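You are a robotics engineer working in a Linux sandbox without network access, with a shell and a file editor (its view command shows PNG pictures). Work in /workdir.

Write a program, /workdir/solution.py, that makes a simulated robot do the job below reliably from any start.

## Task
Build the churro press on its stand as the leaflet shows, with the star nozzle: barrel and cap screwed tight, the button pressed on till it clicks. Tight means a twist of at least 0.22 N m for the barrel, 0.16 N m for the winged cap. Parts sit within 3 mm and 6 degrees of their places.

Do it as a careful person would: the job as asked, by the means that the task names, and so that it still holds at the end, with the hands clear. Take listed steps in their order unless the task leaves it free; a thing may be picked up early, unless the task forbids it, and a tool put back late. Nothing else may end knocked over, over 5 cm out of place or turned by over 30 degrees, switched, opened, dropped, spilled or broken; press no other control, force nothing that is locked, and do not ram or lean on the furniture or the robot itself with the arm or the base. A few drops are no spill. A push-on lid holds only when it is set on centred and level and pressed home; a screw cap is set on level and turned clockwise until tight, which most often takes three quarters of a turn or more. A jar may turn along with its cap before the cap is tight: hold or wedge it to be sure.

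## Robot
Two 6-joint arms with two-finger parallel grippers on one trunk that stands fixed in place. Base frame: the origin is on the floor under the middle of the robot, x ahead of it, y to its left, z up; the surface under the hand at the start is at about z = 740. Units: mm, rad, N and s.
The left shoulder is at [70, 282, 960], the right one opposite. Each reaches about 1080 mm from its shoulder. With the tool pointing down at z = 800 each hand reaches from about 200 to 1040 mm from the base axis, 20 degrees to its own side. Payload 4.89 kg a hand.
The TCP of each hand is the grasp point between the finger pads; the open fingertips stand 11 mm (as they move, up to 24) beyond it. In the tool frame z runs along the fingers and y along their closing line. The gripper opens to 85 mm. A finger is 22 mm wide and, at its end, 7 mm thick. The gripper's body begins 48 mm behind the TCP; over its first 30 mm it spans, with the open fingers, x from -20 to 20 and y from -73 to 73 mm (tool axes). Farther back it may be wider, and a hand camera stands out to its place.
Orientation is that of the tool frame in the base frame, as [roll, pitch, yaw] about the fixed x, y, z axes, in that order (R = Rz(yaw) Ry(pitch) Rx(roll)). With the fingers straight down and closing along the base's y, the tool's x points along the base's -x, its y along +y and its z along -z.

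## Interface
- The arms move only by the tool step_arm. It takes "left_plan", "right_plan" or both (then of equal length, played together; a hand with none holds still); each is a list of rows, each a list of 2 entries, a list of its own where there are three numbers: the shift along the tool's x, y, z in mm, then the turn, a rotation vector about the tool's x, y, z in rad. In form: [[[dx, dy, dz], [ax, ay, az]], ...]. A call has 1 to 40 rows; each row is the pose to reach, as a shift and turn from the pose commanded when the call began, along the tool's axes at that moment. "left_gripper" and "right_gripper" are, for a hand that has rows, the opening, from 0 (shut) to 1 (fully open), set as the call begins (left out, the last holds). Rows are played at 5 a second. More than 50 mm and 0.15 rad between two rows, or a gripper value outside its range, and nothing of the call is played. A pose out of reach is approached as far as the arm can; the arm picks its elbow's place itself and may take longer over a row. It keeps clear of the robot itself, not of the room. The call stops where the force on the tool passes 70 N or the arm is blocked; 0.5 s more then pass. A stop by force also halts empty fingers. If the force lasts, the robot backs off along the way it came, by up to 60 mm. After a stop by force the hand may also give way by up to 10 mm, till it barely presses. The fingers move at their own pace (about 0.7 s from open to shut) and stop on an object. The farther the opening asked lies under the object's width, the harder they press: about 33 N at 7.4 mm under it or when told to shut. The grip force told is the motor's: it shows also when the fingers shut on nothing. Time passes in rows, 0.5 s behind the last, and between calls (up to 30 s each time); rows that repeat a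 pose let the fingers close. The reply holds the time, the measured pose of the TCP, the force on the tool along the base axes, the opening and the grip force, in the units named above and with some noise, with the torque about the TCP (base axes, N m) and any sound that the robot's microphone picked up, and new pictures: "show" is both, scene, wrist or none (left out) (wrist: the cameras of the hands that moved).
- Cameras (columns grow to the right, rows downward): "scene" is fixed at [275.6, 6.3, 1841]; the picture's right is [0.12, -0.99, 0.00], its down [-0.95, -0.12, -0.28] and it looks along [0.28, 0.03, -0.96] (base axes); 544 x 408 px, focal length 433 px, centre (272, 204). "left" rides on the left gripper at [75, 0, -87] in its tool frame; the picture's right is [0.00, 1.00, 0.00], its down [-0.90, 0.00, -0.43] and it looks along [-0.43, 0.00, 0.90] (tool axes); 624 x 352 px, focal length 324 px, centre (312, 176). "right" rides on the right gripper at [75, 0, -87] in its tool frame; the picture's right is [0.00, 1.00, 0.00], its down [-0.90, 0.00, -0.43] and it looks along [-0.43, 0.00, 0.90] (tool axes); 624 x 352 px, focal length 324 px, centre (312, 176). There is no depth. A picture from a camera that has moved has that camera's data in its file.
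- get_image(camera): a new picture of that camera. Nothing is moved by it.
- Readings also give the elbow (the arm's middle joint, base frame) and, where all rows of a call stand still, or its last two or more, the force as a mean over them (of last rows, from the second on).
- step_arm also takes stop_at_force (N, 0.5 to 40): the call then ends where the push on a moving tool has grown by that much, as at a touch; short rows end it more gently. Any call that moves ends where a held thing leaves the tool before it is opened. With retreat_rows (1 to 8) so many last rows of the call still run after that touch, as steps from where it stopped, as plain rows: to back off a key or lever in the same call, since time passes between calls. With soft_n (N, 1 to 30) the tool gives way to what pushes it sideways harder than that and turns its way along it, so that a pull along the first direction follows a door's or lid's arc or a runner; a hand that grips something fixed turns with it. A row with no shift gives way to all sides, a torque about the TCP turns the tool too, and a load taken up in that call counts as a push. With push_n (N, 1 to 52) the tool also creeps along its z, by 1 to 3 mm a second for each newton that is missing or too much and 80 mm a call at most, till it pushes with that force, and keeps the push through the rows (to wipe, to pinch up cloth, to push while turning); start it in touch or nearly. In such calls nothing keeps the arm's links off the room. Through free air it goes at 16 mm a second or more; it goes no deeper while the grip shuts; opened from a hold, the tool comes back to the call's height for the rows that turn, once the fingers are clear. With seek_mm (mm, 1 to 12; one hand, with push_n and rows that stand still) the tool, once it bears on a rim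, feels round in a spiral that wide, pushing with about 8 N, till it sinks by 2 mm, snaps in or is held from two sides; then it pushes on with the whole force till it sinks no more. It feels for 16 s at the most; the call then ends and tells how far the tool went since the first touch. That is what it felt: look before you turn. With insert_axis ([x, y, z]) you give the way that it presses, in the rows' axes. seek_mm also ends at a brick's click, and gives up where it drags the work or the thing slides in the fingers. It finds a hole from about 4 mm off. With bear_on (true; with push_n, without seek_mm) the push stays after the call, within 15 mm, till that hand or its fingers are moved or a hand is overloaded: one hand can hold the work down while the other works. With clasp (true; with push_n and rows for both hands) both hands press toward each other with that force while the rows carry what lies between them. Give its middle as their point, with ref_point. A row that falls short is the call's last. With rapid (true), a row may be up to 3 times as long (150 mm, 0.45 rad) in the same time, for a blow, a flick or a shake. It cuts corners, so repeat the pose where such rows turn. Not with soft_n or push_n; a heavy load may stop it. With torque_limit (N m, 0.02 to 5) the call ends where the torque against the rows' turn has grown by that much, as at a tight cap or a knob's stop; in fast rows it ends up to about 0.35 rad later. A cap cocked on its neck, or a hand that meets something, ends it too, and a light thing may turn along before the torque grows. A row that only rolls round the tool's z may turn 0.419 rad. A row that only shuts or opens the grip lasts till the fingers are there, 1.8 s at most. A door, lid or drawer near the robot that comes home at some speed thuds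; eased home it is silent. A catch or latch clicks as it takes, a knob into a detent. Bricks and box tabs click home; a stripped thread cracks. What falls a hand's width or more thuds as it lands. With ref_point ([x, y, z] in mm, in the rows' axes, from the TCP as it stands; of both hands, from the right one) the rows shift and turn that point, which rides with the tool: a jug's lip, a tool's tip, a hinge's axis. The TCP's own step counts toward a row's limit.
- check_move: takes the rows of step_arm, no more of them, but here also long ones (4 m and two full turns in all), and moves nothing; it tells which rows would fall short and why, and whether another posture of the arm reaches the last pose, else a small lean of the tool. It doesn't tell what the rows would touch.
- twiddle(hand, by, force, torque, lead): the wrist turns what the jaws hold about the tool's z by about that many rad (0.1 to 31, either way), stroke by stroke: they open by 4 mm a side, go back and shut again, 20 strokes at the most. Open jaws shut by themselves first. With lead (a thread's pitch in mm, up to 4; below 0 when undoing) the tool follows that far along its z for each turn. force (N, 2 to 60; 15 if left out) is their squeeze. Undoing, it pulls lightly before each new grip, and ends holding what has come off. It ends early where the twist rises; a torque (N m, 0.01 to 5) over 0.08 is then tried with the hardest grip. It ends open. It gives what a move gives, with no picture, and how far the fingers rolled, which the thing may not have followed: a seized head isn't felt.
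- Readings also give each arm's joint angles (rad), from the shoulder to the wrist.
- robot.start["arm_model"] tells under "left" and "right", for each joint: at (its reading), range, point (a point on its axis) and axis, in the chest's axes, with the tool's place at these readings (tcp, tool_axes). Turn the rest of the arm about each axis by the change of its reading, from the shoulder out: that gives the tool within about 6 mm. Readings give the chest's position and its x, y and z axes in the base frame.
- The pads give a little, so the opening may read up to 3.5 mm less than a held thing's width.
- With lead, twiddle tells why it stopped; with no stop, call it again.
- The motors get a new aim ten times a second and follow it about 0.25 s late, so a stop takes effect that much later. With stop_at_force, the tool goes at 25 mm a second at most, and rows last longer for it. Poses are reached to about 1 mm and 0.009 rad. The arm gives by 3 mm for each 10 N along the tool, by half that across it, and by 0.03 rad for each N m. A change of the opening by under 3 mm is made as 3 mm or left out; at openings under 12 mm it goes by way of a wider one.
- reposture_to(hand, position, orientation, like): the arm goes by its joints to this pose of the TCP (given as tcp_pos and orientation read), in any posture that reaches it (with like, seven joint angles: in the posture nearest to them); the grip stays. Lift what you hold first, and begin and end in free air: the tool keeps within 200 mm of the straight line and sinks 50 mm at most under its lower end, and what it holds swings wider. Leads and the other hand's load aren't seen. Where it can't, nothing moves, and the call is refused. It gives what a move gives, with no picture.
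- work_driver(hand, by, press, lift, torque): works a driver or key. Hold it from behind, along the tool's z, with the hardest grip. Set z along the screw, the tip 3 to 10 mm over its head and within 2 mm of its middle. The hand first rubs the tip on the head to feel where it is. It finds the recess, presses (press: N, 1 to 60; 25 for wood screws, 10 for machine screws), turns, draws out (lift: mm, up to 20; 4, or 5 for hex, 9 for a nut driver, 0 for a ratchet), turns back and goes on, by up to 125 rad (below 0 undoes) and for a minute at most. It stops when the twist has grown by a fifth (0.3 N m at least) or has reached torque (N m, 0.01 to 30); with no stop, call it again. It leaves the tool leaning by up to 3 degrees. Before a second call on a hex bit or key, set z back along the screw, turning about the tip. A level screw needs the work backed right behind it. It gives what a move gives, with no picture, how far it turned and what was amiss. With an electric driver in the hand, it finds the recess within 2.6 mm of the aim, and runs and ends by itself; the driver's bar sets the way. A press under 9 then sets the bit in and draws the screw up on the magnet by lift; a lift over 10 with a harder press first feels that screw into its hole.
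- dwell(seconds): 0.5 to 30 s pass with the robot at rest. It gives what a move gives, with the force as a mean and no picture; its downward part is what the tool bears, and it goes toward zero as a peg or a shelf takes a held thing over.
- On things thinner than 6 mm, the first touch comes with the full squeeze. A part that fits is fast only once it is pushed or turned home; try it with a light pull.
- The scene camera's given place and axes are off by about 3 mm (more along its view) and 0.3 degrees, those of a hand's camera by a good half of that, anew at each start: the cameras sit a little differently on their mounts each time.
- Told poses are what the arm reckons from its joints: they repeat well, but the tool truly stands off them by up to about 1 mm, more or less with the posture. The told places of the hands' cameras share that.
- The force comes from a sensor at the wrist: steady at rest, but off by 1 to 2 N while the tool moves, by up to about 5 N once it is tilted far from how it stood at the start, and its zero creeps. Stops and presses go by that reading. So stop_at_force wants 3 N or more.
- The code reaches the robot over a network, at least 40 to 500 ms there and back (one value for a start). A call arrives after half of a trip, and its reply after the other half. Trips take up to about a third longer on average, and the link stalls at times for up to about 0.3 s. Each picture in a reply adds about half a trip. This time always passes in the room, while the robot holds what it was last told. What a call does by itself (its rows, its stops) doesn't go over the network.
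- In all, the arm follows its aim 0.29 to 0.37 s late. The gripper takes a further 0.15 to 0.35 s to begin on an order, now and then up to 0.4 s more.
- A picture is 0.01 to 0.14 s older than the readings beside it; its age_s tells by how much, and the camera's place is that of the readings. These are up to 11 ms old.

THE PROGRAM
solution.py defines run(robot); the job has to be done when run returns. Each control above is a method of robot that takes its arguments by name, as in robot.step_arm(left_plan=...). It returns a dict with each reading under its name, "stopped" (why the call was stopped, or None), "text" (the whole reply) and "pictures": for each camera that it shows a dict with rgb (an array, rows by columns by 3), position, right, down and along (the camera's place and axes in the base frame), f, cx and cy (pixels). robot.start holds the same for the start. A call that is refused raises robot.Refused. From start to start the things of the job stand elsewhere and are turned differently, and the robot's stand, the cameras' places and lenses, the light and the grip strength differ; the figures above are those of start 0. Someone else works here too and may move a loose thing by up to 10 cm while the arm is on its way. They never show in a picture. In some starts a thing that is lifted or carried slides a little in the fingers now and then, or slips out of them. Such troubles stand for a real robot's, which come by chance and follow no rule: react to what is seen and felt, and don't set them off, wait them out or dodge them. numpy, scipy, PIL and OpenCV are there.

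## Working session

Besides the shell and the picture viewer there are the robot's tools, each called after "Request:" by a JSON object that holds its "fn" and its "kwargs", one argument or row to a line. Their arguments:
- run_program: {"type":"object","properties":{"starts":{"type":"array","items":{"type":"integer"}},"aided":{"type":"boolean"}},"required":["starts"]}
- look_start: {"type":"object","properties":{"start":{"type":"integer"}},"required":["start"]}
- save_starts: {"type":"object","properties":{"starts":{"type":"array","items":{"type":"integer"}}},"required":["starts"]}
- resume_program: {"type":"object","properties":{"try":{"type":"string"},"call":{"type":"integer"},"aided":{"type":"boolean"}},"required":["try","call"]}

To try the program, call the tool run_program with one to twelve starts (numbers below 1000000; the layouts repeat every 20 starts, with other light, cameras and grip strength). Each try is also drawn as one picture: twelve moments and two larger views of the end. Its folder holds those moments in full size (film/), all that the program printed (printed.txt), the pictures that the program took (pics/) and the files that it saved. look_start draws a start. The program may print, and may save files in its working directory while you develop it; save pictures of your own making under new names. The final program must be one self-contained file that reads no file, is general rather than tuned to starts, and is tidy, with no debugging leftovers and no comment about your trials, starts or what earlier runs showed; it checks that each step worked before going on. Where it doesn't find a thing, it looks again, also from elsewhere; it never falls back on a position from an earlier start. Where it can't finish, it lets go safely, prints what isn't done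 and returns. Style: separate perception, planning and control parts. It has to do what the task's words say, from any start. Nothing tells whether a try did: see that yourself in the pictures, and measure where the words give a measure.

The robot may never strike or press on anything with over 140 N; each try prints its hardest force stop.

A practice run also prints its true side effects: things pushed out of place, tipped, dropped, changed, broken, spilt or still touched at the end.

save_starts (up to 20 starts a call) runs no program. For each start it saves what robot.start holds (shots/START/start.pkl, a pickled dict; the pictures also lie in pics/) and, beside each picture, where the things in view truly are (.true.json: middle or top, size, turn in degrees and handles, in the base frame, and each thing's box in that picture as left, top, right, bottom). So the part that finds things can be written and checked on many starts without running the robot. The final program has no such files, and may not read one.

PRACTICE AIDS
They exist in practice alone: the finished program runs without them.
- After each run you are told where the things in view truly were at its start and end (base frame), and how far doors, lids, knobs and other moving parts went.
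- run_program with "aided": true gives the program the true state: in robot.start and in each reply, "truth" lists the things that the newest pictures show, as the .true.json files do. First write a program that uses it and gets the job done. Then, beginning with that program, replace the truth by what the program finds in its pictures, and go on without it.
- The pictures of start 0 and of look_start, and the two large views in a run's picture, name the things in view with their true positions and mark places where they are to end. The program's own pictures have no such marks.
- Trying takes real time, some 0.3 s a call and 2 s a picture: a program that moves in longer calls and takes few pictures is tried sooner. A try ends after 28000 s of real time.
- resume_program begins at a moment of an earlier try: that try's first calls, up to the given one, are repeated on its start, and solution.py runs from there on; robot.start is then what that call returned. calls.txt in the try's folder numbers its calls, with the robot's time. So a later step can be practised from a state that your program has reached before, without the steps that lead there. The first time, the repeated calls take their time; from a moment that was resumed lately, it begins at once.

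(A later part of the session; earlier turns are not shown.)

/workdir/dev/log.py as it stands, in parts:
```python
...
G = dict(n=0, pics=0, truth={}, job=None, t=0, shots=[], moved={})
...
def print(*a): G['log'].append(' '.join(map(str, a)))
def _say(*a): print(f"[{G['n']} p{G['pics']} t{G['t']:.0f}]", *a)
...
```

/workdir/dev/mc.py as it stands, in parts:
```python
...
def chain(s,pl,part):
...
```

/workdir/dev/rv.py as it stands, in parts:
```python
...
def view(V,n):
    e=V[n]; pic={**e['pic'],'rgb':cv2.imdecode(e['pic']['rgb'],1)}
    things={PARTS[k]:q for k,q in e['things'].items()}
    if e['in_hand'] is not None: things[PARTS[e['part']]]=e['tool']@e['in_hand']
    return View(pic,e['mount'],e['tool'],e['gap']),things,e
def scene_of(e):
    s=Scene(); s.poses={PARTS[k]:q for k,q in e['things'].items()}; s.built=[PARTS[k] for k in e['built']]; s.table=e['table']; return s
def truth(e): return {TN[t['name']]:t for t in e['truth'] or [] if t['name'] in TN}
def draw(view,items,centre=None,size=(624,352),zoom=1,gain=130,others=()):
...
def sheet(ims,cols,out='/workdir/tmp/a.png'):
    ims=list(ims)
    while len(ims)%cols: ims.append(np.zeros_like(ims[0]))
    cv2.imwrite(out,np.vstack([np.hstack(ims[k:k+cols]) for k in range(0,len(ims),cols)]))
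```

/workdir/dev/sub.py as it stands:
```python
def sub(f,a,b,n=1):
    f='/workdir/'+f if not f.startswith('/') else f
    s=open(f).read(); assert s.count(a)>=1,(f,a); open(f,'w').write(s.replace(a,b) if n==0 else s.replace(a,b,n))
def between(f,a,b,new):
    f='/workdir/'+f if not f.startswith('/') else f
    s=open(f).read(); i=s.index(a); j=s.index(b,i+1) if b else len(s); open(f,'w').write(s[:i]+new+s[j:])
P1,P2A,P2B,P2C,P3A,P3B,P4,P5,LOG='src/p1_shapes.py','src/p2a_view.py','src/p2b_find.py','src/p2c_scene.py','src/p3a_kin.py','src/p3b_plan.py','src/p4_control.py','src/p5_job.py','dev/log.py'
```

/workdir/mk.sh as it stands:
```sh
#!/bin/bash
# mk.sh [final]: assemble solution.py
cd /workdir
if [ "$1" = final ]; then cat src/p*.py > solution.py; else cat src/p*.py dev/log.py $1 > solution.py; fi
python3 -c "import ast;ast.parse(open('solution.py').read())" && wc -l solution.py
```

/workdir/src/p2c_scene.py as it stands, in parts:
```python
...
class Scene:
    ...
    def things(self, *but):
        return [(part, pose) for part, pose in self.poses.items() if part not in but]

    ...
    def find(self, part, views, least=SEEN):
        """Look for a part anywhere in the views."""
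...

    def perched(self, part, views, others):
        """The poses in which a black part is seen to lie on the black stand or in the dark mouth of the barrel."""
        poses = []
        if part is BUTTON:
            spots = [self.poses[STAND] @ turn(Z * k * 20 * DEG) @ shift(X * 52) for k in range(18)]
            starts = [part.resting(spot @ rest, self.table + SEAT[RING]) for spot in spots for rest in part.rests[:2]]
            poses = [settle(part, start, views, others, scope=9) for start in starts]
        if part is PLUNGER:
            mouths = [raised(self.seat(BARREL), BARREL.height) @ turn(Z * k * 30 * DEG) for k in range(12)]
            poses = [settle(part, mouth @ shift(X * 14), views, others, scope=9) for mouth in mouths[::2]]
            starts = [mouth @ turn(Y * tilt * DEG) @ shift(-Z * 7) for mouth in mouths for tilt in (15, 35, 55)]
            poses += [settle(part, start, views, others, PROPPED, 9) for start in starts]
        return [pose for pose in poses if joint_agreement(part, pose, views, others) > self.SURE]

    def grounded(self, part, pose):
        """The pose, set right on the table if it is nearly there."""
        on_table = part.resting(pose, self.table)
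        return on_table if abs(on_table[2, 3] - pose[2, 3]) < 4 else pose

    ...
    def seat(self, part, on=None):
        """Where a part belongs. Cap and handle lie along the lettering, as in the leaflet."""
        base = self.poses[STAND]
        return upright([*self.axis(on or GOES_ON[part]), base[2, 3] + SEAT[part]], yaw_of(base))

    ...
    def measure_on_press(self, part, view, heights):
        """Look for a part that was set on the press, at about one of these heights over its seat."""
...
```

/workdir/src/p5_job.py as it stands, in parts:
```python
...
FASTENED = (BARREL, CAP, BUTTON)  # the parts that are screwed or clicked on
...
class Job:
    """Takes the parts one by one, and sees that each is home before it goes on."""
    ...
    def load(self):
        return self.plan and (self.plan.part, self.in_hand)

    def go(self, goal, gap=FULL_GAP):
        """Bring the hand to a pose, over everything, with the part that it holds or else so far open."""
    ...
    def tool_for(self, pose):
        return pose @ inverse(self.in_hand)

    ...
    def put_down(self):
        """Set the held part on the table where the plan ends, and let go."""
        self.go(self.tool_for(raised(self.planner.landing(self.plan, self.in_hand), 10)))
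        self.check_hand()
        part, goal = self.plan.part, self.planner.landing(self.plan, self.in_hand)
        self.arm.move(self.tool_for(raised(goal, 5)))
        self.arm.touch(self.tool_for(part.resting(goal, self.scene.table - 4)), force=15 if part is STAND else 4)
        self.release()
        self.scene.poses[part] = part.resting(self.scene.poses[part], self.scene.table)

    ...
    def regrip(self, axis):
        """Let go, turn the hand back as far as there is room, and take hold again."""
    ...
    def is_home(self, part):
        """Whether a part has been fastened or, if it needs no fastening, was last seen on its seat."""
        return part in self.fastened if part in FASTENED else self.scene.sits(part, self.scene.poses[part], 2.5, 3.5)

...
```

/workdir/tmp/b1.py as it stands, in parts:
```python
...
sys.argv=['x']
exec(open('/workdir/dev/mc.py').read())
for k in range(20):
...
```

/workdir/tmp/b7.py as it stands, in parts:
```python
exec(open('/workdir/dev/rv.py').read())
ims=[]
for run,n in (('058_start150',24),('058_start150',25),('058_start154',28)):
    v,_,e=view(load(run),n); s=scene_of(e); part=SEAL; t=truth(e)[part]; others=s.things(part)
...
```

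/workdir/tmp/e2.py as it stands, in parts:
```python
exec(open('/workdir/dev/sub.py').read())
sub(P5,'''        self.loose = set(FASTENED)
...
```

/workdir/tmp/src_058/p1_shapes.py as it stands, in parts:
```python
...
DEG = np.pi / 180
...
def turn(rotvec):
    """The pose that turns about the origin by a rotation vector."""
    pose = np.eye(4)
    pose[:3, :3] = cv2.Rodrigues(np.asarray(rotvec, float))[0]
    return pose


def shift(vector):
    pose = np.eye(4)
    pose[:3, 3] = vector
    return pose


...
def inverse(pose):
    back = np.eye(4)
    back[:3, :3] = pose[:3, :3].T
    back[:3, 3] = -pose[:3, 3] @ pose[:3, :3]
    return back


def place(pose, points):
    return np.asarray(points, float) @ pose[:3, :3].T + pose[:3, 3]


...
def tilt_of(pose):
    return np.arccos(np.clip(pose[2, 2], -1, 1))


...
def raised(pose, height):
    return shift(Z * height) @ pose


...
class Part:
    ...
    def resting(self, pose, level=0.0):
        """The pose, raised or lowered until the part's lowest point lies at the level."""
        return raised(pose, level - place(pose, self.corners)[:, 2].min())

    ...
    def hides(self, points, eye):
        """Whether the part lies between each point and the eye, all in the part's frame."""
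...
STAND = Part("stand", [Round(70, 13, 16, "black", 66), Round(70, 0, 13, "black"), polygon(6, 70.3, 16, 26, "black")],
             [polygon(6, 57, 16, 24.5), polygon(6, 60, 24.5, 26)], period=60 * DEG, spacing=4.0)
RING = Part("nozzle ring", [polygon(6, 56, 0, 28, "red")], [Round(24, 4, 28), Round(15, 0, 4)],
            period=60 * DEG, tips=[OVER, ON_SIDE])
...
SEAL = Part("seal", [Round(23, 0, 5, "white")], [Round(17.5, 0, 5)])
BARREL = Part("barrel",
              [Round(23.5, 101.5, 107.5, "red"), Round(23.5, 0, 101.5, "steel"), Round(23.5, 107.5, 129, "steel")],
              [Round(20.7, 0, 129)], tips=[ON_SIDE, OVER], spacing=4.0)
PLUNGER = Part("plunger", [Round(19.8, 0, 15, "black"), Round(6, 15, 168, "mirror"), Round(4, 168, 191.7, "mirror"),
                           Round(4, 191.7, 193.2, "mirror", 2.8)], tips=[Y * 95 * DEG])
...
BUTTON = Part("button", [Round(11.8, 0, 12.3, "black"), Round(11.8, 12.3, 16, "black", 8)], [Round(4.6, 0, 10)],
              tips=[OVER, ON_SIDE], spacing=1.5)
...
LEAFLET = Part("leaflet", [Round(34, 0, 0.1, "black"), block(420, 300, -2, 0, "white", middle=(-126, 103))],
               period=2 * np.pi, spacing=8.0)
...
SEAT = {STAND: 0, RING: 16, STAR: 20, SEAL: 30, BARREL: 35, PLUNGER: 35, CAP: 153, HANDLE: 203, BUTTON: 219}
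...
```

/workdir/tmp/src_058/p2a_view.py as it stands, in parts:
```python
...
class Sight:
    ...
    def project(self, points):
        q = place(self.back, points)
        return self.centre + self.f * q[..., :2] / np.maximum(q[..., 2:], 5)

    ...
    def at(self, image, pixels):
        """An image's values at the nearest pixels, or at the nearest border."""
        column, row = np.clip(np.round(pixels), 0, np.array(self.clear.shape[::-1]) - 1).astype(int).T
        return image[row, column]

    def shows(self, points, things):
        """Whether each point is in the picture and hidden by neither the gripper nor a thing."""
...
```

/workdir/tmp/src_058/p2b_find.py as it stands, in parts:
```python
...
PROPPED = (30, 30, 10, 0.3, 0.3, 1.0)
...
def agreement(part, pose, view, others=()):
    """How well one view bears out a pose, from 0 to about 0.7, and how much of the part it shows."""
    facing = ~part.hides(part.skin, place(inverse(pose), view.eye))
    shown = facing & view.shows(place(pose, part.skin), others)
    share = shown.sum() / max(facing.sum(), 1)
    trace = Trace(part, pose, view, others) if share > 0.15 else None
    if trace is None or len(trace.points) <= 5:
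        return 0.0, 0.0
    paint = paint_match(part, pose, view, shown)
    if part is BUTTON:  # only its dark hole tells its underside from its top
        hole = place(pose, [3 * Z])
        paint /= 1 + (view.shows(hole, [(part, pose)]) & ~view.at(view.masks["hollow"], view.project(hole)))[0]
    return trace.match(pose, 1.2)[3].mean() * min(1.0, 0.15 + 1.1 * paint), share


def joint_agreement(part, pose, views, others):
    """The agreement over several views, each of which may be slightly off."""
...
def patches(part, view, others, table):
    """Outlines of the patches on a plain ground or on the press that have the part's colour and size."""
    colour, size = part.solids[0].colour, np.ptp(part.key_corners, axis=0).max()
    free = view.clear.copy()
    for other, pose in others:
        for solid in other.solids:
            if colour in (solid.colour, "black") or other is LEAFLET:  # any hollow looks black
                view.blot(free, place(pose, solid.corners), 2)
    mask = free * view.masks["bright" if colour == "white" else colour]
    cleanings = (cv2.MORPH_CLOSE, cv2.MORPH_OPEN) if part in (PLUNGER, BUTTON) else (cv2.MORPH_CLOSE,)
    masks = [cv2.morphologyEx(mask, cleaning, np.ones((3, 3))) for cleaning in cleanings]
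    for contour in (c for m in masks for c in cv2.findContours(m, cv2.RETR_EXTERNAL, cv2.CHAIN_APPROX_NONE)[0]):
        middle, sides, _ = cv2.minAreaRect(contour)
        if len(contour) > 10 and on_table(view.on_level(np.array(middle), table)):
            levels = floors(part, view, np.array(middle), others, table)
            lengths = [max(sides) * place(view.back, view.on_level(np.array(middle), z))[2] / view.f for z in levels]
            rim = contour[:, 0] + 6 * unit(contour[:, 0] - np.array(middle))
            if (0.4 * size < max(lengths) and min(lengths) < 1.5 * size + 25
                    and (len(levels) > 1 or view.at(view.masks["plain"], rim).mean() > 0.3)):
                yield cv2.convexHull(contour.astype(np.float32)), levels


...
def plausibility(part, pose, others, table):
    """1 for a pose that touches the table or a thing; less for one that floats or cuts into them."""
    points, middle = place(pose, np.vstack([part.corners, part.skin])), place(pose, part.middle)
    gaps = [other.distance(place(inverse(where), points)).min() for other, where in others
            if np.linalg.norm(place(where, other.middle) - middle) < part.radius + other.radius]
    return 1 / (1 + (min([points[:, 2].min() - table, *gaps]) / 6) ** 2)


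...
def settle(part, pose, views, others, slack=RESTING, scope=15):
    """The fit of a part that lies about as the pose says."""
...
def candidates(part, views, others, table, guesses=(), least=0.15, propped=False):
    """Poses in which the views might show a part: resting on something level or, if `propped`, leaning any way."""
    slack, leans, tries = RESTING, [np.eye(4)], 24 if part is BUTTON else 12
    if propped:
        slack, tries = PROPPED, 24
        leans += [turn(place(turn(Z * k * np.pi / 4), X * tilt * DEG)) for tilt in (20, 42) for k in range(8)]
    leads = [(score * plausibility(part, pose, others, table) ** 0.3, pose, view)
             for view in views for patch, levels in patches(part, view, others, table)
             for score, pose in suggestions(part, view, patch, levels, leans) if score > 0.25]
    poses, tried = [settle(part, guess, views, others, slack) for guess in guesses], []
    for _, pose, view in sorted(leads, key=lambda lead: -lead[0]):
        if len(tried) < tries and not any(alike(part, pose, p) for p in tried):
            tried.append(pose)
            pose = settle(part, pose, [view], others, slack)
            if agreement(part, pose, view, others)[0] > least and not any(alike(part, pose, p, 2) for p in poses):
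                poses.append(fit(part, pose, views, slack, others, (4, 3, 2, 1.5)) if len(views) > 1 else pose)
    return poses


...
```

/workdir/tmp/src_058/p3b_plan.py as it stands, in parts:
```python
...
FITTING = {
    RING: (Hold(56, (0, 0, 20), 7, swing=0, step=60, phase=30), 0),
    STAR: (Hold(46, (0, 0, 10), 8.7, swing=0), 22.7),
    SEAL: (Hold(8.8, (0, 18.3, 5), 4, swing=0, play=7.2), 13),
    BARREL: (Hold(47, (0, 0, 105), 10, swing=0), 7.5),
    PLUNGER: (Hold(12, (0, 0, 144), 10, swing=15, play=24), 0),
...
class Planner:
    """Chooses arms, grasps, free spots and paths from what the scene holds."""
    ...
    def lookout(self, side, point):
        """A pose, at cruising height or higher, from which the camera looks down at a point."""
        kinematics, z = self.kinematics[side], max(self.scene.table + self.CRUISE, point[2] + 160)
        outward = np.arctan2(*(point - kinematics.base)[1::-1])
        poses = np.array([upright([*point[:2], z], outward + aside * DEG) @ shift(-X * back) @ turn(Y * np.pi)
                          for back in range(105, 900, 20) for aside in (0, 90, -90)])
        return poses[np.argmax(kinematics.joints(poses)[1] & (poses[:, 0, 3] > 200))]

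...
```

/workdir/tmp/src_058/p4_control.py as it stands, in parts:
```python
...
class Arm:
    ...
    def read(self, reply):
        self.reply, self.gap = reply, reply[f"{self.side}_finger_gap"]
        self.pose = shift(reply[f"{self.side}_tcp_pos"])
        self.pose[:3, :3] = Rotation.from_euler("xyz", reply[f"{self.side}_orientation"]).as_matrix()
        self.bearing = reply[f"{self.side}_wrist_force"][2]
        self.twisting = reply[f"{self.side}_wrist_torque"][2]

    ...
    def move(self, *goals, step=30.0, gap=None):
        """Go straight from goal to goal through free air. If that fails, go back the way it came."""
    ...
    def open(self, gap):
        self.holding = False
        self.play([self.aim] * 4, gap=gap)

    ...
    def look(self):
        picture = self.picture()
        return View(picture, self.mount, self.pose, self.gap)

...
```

View /workdir/tmp/a.png

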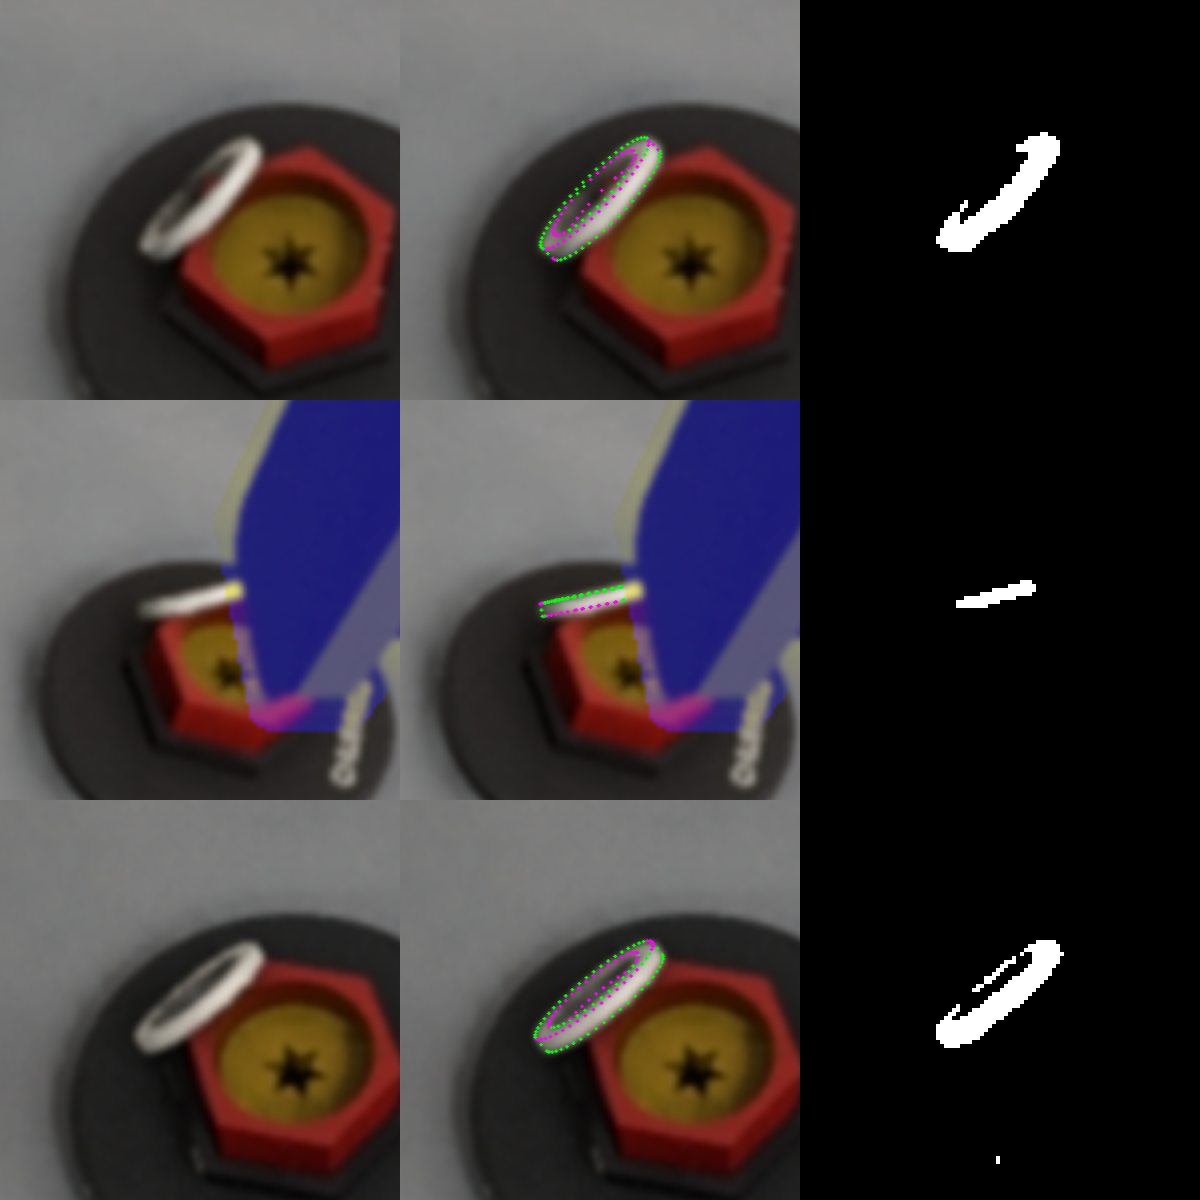

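```bash
cd /workdir; cat > tmp/e3.py <<'EOF'
exec(open('/workdir/dev/sub.py').read())
between(P2C,'    def perched(self, part, views, others):','    def grounded(self','''    def perched(self, part, views, others):
        """The poses in which a part is seen to lie on the press, where its colour doesn't give it away."""
        poses = []
        if part is SEAL:
            spots = [self.poses[STAND] @ turn(Z * k * 20 * DEG) @ shift([33, 0, 35]) for k in range(18)]
            poses = [settle(part, spot @ turn(Y * 55 * DEG), views, others, PROPPED, 9) for spot in spots]
        if part is BUTTON:
            spots = [self.poses[STAND] @ turn(Z * k * 20 * DEG) @ shift(X * 52) for k in range(18)]
            starts = [part.resting(spot @ rest, self.table + SEAT[RING]) for spot in spots for rest in part.rests[:2]]
            poses = [settle(part, start, views, others, scope=9) for start in starts]
        if part is PLUNGER:
            mouths = [raised(self.seat(BARREL), BARREL.height) @ turn(Z * k * 30 * DEG) for k in range(12)]
            poses = [settle(part, mouth @ shift(X * 14), views, others, scope=9) for mouth in mouths[::2]]
            starts = [mouth @ turn(Y * tilt * DEG) @ shift(-Z * 7) for mouth in mouths for tilt in (15, 35, 55)]
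            poses += [settle(part, start, views, others, PROPPED, 9) for start in starts]
        return [pose for pose in poses if joint_agreement(part, pose, views, others) > self.SURE]

''')
sub(P2B,'''        paint /= 1 + (view.shows(hole, [(part, pose)]) & ~view.at(view.masks["hollow"], view.project(hole)))[0]
''','''        paint /= 1 + (view.shows(hole, [(part, pose)]) & ~view.at(view.masks["hollow"], view.project(hole)))[0]
    if part is SEAL:  # and only its hole tells the seal from a gleam
        hole = place(pose, [part.middle])
        paint /= 1 + 3 * (view.shows(hole, [(part, pose)]) & view.at(view.masks["bright"], view.project(hole)))[0]
''',1)
sub(P2B,'''            if colour in (solid.colour, "black") or other is LEAFLET:  # any hollow looks black
''','''            if colour in (solid.colour, "black") or other is LEAFLET:  # any hollow looks black
''',1)
EOF
python3 tmp/e3.py; cat > tmp/b8.py <<'EOF'
import sys; sys.argv=['x']
exec(open('/workdir/dev/mc.py').read())
for run,ns in (('058_start150',range(24,31)),('058_start154',range(28,33))):
  V=load(run)
  for n in ns:
    v,_,e=view(V,n); s=scene_of(e); part=SEAL; s.poses.pop(part,None); s.fallen.add(part); t=truth(e).get(part)
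    t0=time.time(); r=s.find(part,[v])
    print(run,n,r,'%.1fs'%(time.time()-t0),r and (round(agreement(part,s.poses[part],v,s.things(part))[0],2),(place(s.poses[part],part.middle)-(t['centre'] if t else 0)).round(1),round(np.degrees(tilt_of(s.poses[part])))),end=' ')
    print(chain(s,Planner(s,kin,None),part) if r else '')
EOF
python3 tmp/b8.py 2>&1 | sed 's/np.float64//g'
```

```text
058_start150 24 True 0.6s ((0.45), array([-0.2, -0. ,  1. ]), 55) (['l55(0/0)', 'lF'], 1.758746215)
058_start150 25 False 0.7s False 
058_start150 26 True 1.0s ((0.46), array([0.3, 0.8, 0.8]), 56) (['l56(0/0)', 'lF'], 1.358365181)
058_start150 27 False 0.1s False 
058_start150 28 True 0.6s ((0.3), array([  66.5, -360. ,   28.3]), 44) (['rF'], 0.3592228740000003)
058_start150 29 True 0.7s ((0.39), array([ 244.5, -645.5,  -16.2]), 54) (['r54(0/0)', 'rF'], 4.144660601)
058_start150 30 False 0.1s False 
058_start154 28 True 0.8s ((0.45), array([ 1. , -0.2,  0.5]), 53) (['l53(0/0)', 'lF'], 1.2322592360000009)
058_start154 29 False 0.8s False 
058_start154 30 False 0.6s False 
058_start154 31 True 1.2s ((0.51), array([ 1.3, -0.3,  0.2]), 54) (['l54(0/0)', 'lF'], 1.003235415999999)
058_start154 32 False 0.5s False 
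```

```bash
cd /workdir; cat > tmp/b9.py <<'EOF'
exec(open('/workdir/dev/rv.py').read())
V=load('058_start150'); ims=[]
for n in (28,29):
    v,_,e=view(V,n); s=scene_of(e); part=SEAL; s.poses.pop(part,None); s.fallen.add(part); s.find(part,[v]); p=s.poses[part]; c=place(p,part.middle)
    ims+=[draw(v,[],c,(100,100),4),draw(v,[(part,p)],c,(100,100),4,others=s.things(part))]
    print(plausibility(part,p,s.things(part),740),agreement(part,p,v,s.things(part)),joint_agreement(part,p,[v],s.things(part)))
sheet(ims,4)
EOF
python3 tmp/b9.py
```

```text
0.9995670703507403 (np.float64(0.3029781483305501), np.float64(1.0)) 0.2524817902754584
0.9996437118413992 (np.float64(0.39427665769424575), np.float64(1.0)) 0.3285638814118715
```

View /workdir/tmp/a.png

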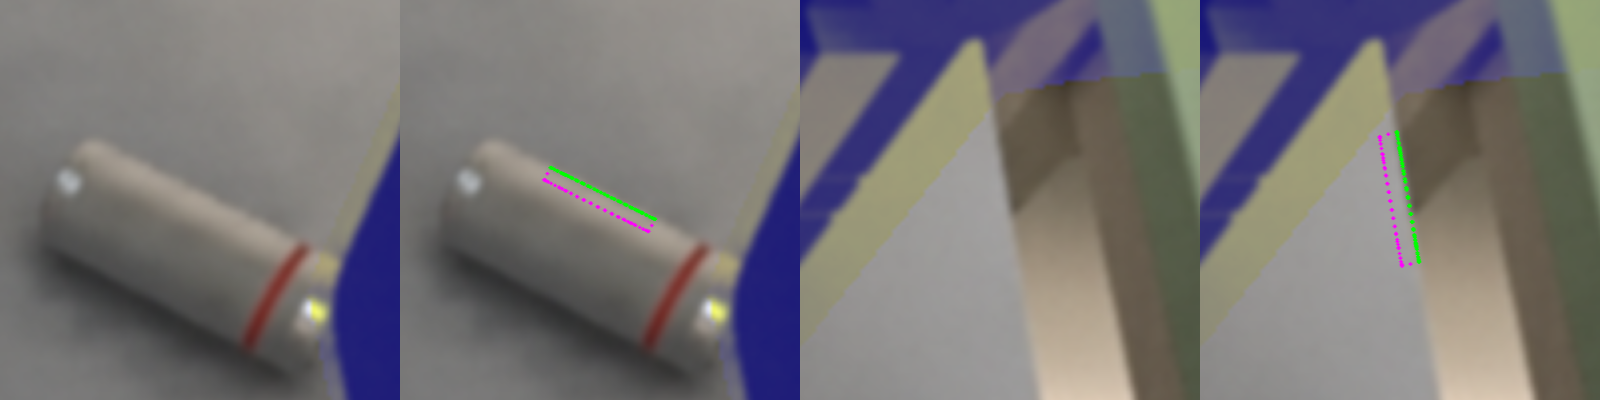

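```bash
cd /workdir; cat > tmp/e4.py <<'EOF'
exec(open('/workdir/dev/sub.py').read())
sub(P2B,'''    if part is SEAL:  # and only its hole tells the seal from a gleam
        hole = place(pose, [part.middle])
        paint /= 1 + 3 * (view.shows(hole, [(part, pose)]) & view.at(view.masks["bright"], view.project(hole)))[0]
''','',1)
sub(P2B,'''            pose = settle(part, pose, [view], others, slack)
            if agreement(''','''            pose = settle(part, pose, [view], others, slack)
            if part is SEAL and part.hides(part.middle[None], place(inverse(pose), view.eye))[0]:
                continue  # unless its hole shows, any bright edge could pass for it
            if agreement(''',1)
EOF
python3 tmp/e4.py; python3 tmp/b8.py 2>&1 | sed 's/np.float64//g' | cut -c1-120;  awk '/== seal/,/== barrel/' runs/058_start151/log.txt | cut -c1-260 | head -40; awk '/== nozzle ring/,/== star/' runs/058_start155/log.txt | cut -c1-220 | head -30
```

```text
058_start150 24 True 0.5s ((0.45), array([-0.2, -0. ,  1. ]), 55) (['l55(0/0)', 'lF'], 1.3851577710000003)
058_start150 25 False 0.6s False 
058_start150 26 True 0.8s ((0.46), array([0.3, 0.8, 0.8]), 56) (['l56(0/0)', 'lF'], 0.9026522689999998)
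058_start150 27 False 0.1s False 
058_start150 28 False 0.3s False 
058_start150 29 False 0.4s False 
058_start150 30 False 0.1s False 
058_start154 28 True 0.5s ((0.45), array([ 1. , -0.2,  0.5]), 53) (['l53(0/0)', 'lF'], 0.8770664080000001)
058_start154 29 False 0.4s False 
058_start154 30 False 0.3s False 
058_start154 31 True 0.7s ((0.51), array([ 1.3, -0.3,  0.2]), 54) (['l54(0/0)', 'lF'], 0.8298371729999996)
058_start154 32 False 0.3s False 
[80 p24 t183] == seal
[80 p24 t183]  plan ('left', True, 'lean0/0', 'tilt0>0', array([778.1, -10. , 788.6])) 0.2s
[83 p25 t191]  find seal True 0.52 err[-0.6 -0.8  0.7] tilt0/0 0.3s
[83 p25 t191]  plan ('left', True, 'lean0/0', 'tilt0>0', array([778.1, -10. , 788.6])) 0.2s
[85 p26 t197]  find seal True 0.44 err[-0.6 -0.5  0.3] tilt0/0 0.3s
[89 p26 t206]  shut 8.5 44.5
[91 p27 t208]  hand 0.32 d [ 0.2 -0.2  0. ] [-0. -0.  0.] err[ 0.1  0.2 -0.3] tilt0/0
[93 p27 t215]   ! DEV DROP 24 26 at [43.  15.2 65.1]
seal: dev drop
[99 p28 t227]  find seal True 0.28 err[-1.9 -1.7  0.3] tilt48/56 0.3s
[99 p28 t227]  plan None 0.4s
[99 p28 t227]  ! pinch ('left', np.float64(12.1), 9, array([663.5,  64.2, 761.2])) 0.6s
[101 p29 t231]  find seal True 0.27 err[-2.1 -1.8  0.4] tilt48/56 0.3s
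[101 p29 t231]  plan None 0.3s
[101 p29 t231]  ! pinch ('left', np.float64(12.1), 9, array([663.3,  64.1, 761.2])) 0.5s
[103 p30 t237]  find seal True 0.33 err[-2.6  0.1  2.7] tilt51/56 1.4s
[107 p30 t249]  shut 6.5 43.7
[108 p30 t250]   ! stopped in row 2 (left hand): the held thing left the tool  
seal: it slipped out of the fingers
[112 p31 t259]  find seal True 0.34 err[-2.5 -1.3  2.4] tilt47/53 0.8s
[112 p31 t259]  plan None 0.2s
[112 p31 t259]  ! pinch ('right', np.float64(13.7), 9, array([663. ,  66.7, 760.7])) 0.4s
[117 p32 t275]  find seal True 0.48 err[ 1.5 -0.7 -0. ] tilt51/53 0.6s
[117 p32 t275]  plan None 0.2s
[117 p32 t275]  ! pinch ('right', np.float64(11.0), 9, array([666.9,  67.3, 761.8])) 0.5s
[119 p33 t282]  find seal True 0.62 err[ 1.4 -0.9  0.2] tilt53/53 1.3s
[123 p33 t292]  shut 7.9 45.1
[124 p33 t293]   ! stopped in row 2 (right hand): the force on the tool passed its limit at 70 N (the readings are from after the stop)  
[125 p33 t294] SHORT right goal [799.7   4.3 824.6] [  -3.   -2. -100.] twist 99.0 at [800.6   5.8 813.6] q [ 20.9  61.2   0.   44.6 104.4  90.1 -99.6] elbow [406.0, -280.9, 1165.1] | stops so far: 1, the hardest at 70 N
seal: the arm didn't get where it was sent: stopped in row 2 (right hand): the force on the tool passed its limit at 70 N (the readings are from after the stop); the commanded pose is now the measured one
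[127 p34 t299]  hand NONE
[129 p34 t302]  touch True z755.0 [0.2 0.3 0.8]
[131 p34 t305]  plan ('left', False, 'lean27/30', 'tilt51>0', array([668.2,  67.6, 744. ])) 0.6s
[136 p35 t322]  find seal True 0.48 err[ 0.1 -0.5 -0.6] tilt0/0 0.3s
[136 p35 t322]  plan ('left', True, 'lean0/0', 'tilt0>0', array([778.1, -10. , 788.6])) 0.2s
[138 p36 t328]  find seal True 0.41 err[-0.3  0.2 -0.9] tilt0/0 0.0s
[142 p36 t337]  shut 8.8 44.7
[144 p37 t339]  hand SLID 0.30 d [ 0.4 -0.  -1.8] [ 0.  -1.2 -0. ] err[-0.2 -0.1  1. ] tilt1/1
[146 p38 t344]  hand 0.38 d [ 0. -0.  0.] [ 0.  0. -0.] err[-0.3  0.3  1. ] tilt0/1
[146 p38 t344]  base True 0.34 err[ 0.3 -0.2 -0.3] tilt0/0 | e ring 0.34 [-1.2 -1.4]
[19 p8 t45] == nozzle ring
[19 p8 t45]  plan ('left', True, 'lean0/0', 'tilt0>0', array([555.4,  69. , 761.3])) 0.1s
[23 p9 t68]  find nozzle ring True 0.52 err[-0.1  0.6 -0.1] tilt0/0 0.1s
[23 p9 t68]  plan ('left', True, 'lean0/0', 'tilt0>0', array([555.4,  69. , 761.3])) 0.1s
[25 p10 t73]  find nozzle ring True 0.63 err[0.1 0.2 0.2] tilt0/0 0.2s
[29 p10 t83]  shut 56.0 29.9
[31 p11 t85]  hand 0.65 d [ 0.4  0.  -0. ] [ 0.   0.  -0.1] err[0.4 0.1 0.1] tilt0/0
[32 p11 t88]   ! DEV DROP 9 12 at [51.3 23.7 46.6]
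nozzle ring: dev drop
[38 p12 t101]  find nozzle ring True 0.35 err[ 0.7  1.1 -0. ] tilt90/90 1.3s
[38 p12 t101]  plan ('left', False, 'lean45/45', 'tilt90>0', array([690.7, -42.9, 744. ])) 0.8s
[40 p13 t108]  find nozzle ring True 0.36 err[0.2 0.8 0. ] tilt90/90 1.4s
[40 p13 t108]  plan ('left', False, 'lean45/45', 'tilt90>0', array([690.2, -43.2, 744. ])) 0.3s
[42 p14 t115]  find nozzle ring True 0.41 err[0.5 0.5 0.2] tilt90/90 1.6s
[46 p14 t128]  shut 64.7 29.5
[48 p15 t131]  hand 0.20 d [-0.5 -0.  -0. ] [ 0.1  0.  -0.1] err[0.6 0.9 0.1] tilt90/90
[50 p16 t136]  hand NONE
[52 p16 t140]  touch True z740.8 [1.9 0.2 1.1]
[54 p16 t144]  plan ('right', True, 'lean0/0', 'tilt0>0', array([555.4,  69. , 761.3])) 0.1s
[60 p17 t163]  find nozzle ring True 0.47 err[ 0.3  0.4 -0.1] tilt180/180 0.1s
[60 p17 t163]  plan ('left', False, 'lean45/45', 'tilt180>90', array([676.8, -46.3, 772. ])) 2.2s
[65 p18 t184]  find nozzle ring True 0.48 err[0.4 0.2 0.5] tilt180/180 0.2s
[69 p18 t194]  shut 64.7 29.3
[71 p19 t197]  hand 0.57 d [-0.2  0.1 -0. ] [-0.1 -0.   0. ] err[-0.2  0.5  0.9] tilt180/180
[73 p20 t203]  hand NONE
[75 p20 t206] SHORT left goal [681.4 -45.1 785.8] [ 68.  18. -71.] twist 42.0 at [682.6 -44.8 794. ] q [ 36.9  53.1   0.   88.  173.2 124.1  42.1] elbow [328.1, 211.1, 1215.0] | 
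nozzle ring: the arm didn't get where it was sent: it fell short
[77 p21 t209]  hand NONE
[79 p21 t211] SHORT left goal [681.4 -45.1 785.8] [ 68.  18. -71.] twist 42.0 at [682.5 -45.2 793.9] q [ 37.   53.3   0.   87.9 173.4 124.4  42.4] elbow [328.0, 210.1, 1214.2] | 
nozzle ring: the arm didn't get where it was sent: it fell short
```

```bash
cd /workdir; awk '/== nozzle ring/,/== star/' runs/058_start155/log.txt | cut -c1-170 | sed -n 31,44p; sed -n 74,80p runs/058_start155/calls.txt | cut -c1-200; python3 dev/show.py 058_start155:14 15 16 19 20 21; cat src/p3a_kin.py | sed -n 1,86p
```

```text
[81 p22 t214]  hand NONE
[83 p22 t217]  touch True z785.5 [-2.6 -1.1  3.6]
[85 p22 t222]  plan ('left', False, 'lean29/60', 'tilt89>0', array([691.2, -42.9, 744. ])) 0.6s
[88 p23 t229]  find nozzle ring True 0.56 err[0.5 0.8 0.2] tilt89/90 0.2s
[88 p23 t229]  plan ('left', False, 'lean29/60', 'tilt89>0', array([694.5, -42.2, 744. ])) 0.6s
[91 p24 t238]  find nozzle ring True 0.69 err[0.5 0.6 0.2] tilt90/90 0.3s
[95 p24 t250]  shut 64.7 29.7
[97 p25 t253]  hand 0.29 d [-0.7  0.1 -0. ] [ 0.  -0.  -0.1] err[-0.1  0.3  0.5] tilt90/90
[99 p26 t258]  hand 0.53 d [-0.  0. -0.] [-0.1  0.   0.1] err[0.7 0.2 1. ] tilt0/1
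[101 p26 t262]  touch True z740.9 [0.5 0.2 0.3]
[103 p26 t266]  plan ('right', True, 'lean0/0', 'tilt0>0', array([555.4,  69. , 761.3])) 0.1s
[109 p27 t284]  find nozzle ring True 0.51 err[-0.4 -0.5 -0.1] tilt0/0 0.1s
[109 p27 t284]  plan ('right', True, 'lean0/0', 'tilt0>0', array([555.4,  69. , 761.3])) 0.1s
[111 p28 t290]  find nozzle ring True 0.58 err[-0.1 -0.3 -0.1] tilt0/0 0.2s
74 204.5 s step_arm
75 205.7 s step_arm
76 207.6 s step_arm
77 208.8 s step_arm
78 210.2 s step_arm
79 211.4 s step_arm
80 213.3 s step_arm


# ======================================================================================
# Planning: reach, clearance, paths and grasps
# ======================================================================================

class Kinematics:
    """Closed-form model of one arm in its working posture: elbow up, wrist pointing outward."""
    TWIST_LIMIT = 168 * DEG
    STRETCH_MARGIN, LEAST_STRETCH = 10.0, 190.0
    KEEP_OFF = 220.0  # from the other arm's parked hand
    SIDEWAYS = 600.0  # beyond this there may be a wall, so a joint goes only where an upright hand needs it

    def __init__(self, model, chest):
        point, axis = np.array(model["point"]) + chest, np.array(model["axis"])

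        def span(a, b):
            return np.linalg.norm(np.cross(point[b] - point[a], axis[1]))

        self.base = point[0]
        self.neighbour = self.base[:2] * [1, -1] + [250, 0]
        self.upper, self.fore = span(1, 3), span(3, 4)
        self.side_offset = (point[6] - point[0]) @ axis[1]
        self.wrist_offset = abs((point[6] - point[5]) @ axis[5])
        self.tool_length = abs((np.array(model["tcp"]) + chest - point[5]) @ axis[6])

    def wrist(self, position, approach):
        """The wrist's middle, the normal of the arm's plane and the wrist's outward axis."""
        middle = position - self.tool_length * approach
        out = middle - self.base
        radius = np.maximum(np.hypot(out[..., 0], out[..., 1]), abs(self.side_offset) + 1)
        azimuth = np.arctan2(out[..., 1], out[..., 0]) - np.arcsin(self.side_offset / radius)
        normal = np.stack([-np.sin(azimuth), np.cos(azimuth), np.zeros_like(azimuth)], -1)
        return middle, normal, unit(np.cross(approach, normal))

    def twist(self, poses):
        """Angle of the last joint, anticlockwise from behind the tool; 0 with the camera inward."""
        _, _, outward = self.wrist(poses[..., :3, 3], poses[..., :3, 2])
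        return np.arctan2((outward * poses[..., :3, 1]).sum(-1) * -1, -(outward * poses[..., :3, 0]).sum(-1))

    def pose(self, position, approach, twist):
        _, _, outward = self.wrist(position, approach)
        ahead = np.cos(twist) * outward + np.sin(twist) * np.cross(outward, approach)
        return frame(position, np.cross(ahead, approach), approach)

    def joints(self, poses, leeway=0.0):
        """Places of the elbow and the three wrist joints, and whether each pose is in reach, with a leeway in mm."""
        approach = poses[:, :3, 2]
        third, normal, outward = self.wrist(poses[:, :3, 3], approach)
        second = third - self.wrist_offset * outward
        first = second - self.side_offset * normal
        stretch = np.linalg.norm(first - self.base, axis=1)
        along = unit(first - self.base)
        foot = (self.upper ** 2 - self.fore ** 2 + stretch ** 2) / (2 * stretch)
        rise = np.sqrt(np.maximum(self.upper ** 2 - foot ** 2, 0))
        elbow = self.base + along * foot[:, None] + np.cross(along, normal) * rise[:, None]
        tcp, wrist = poses[:, :3, 3], np.array([first, second, third])
        widest = np.maximum(self.SIDEWAYS, np.abs(tcp[:, 1]) + abs(self.side_offset) + 2)
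        spare = [stretch - self.LEAST_STRETCH,
                 self.upper + self.fore - self.STRETCH_MARGIN - stretch,
                 (np.cross(normal, Z) * (first - self.base)).sum(1) - 120,  # ahead of the shoulder
                 np.linalg.norm(np.array([*wrist, tcp])[..., :2] - self.neighbour, axis=2).min(0) - self.KEEP_OFF,
                 widest - np.abs(wrist[..., 1]).max(0),
                 400 * (0.92 - np.abs((approach * normal).sum(1))),  # off the wrist's singular posture
                 100 * (self.TWIST_LIMIT - np.abs(self.twist(poses)))]
        return (elbow, *wrist), np.min(spare, 0) > -leeway

    def reaches(self, *poses):
        return self.joints(np.array(poses))[1].all()

    def blend(self, start, end, share):
        """A pose on the straight way from start to end that keeps the last joint in its range."""
        mix = start * (1 - share) + end * share
        return self.pose(mix[:3, 3], unit(mix[:3, 2]), self.twist(start) * (1 - share) + self.twist(end) * share)

    def between(self, start, end, step, angle_step=0.14):
        """Poses from after start to end, no farther apart than the steps."""
        swing = np.arccos(np.clip(start[:3, 2] @ end[:3, 2], -1, 1))
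        count = int(np.ceil(max(np.linalg.norm(end[:3, 3] - start[:3, 3]) / step, swing / angle_step, 1e-6)))
        while True:
            poses = [self.blend(start, end, share) for share in np.arange(count + 1) / count]
            cosine = min((np.trace(a[:3, :3].T @ b[:3, :3]) - 1) / 2 for a, b in zip(poses, poses[1:]))
            excess = np.arccos(np.clip(cosine, -1, 1)) / angle_step
            if excess <= 1:
                return poses[1:]
            count = int(count * excess) + 1
```

View /workdir/tmp/a.png

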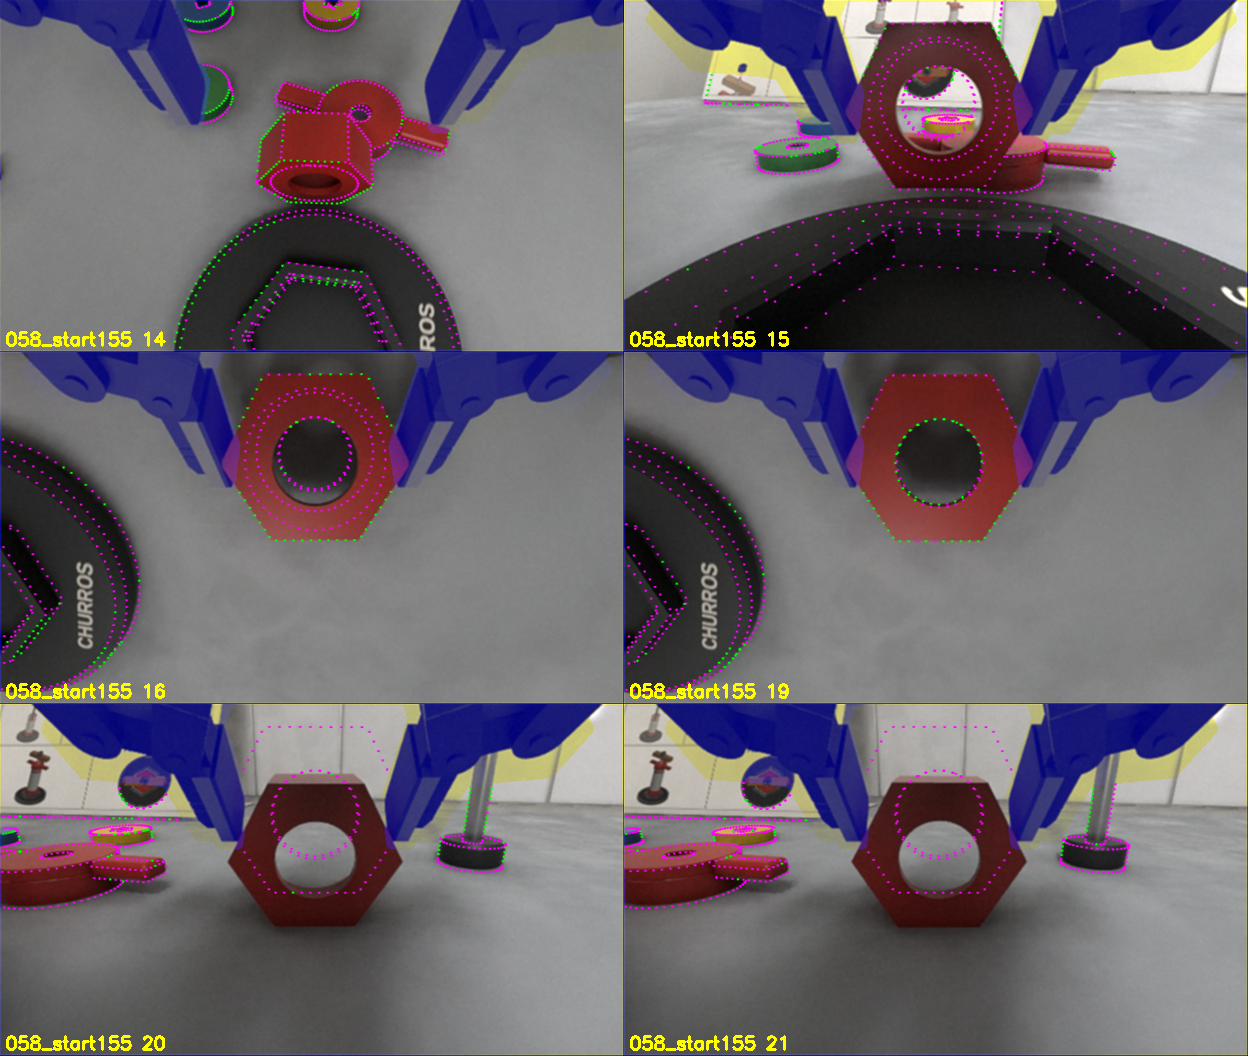

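```bash
cd /workdir; cat > tmp/e5.py <<'EOF'
exec(open('/workdir/dev/sub.py').read())
sub(P5,"self.arm.move(self.tool_for(raised(goal, 5)))","self.arm.move(self.tool_for(raised(goal, 10)))",1)
EOF
python3 tmp/e5.py; cat > tmp/exp2.py <<'EOF'


# ---- dev: tighten twice, and always take the second look
G['most'] = 1100
_st = Job.screw_tight
def _st2(s):
    _st(s); _say(' ! AGAIN'); s.regrip(s.scene.seat(s.plan.part)[:3, 3]); _st(s)
Job.screw_tight = _st2
_ins = Job.inspect
def _ins2(s, part, tool):
    _ins(s, part, tool)
    if part not in FASTENED and part in s.scene.poses:
        keep = s.scene.poses[part]
        s.go(s.planner.lookout(s.arm.side, place(s.scene.seat(part), part.middle)))
        r = s.scene.measure_on_press(part, s.arm.look(), (0, FITTING[part][1] / 2))
        _say(' SECOND', part.name, r, s.is_home(part)); s.scene.poses[part] = keep
Job.inspect = _ins2
EOF
./mk.sh tmp/exp2.py
```

```text
2074 solution.py
```

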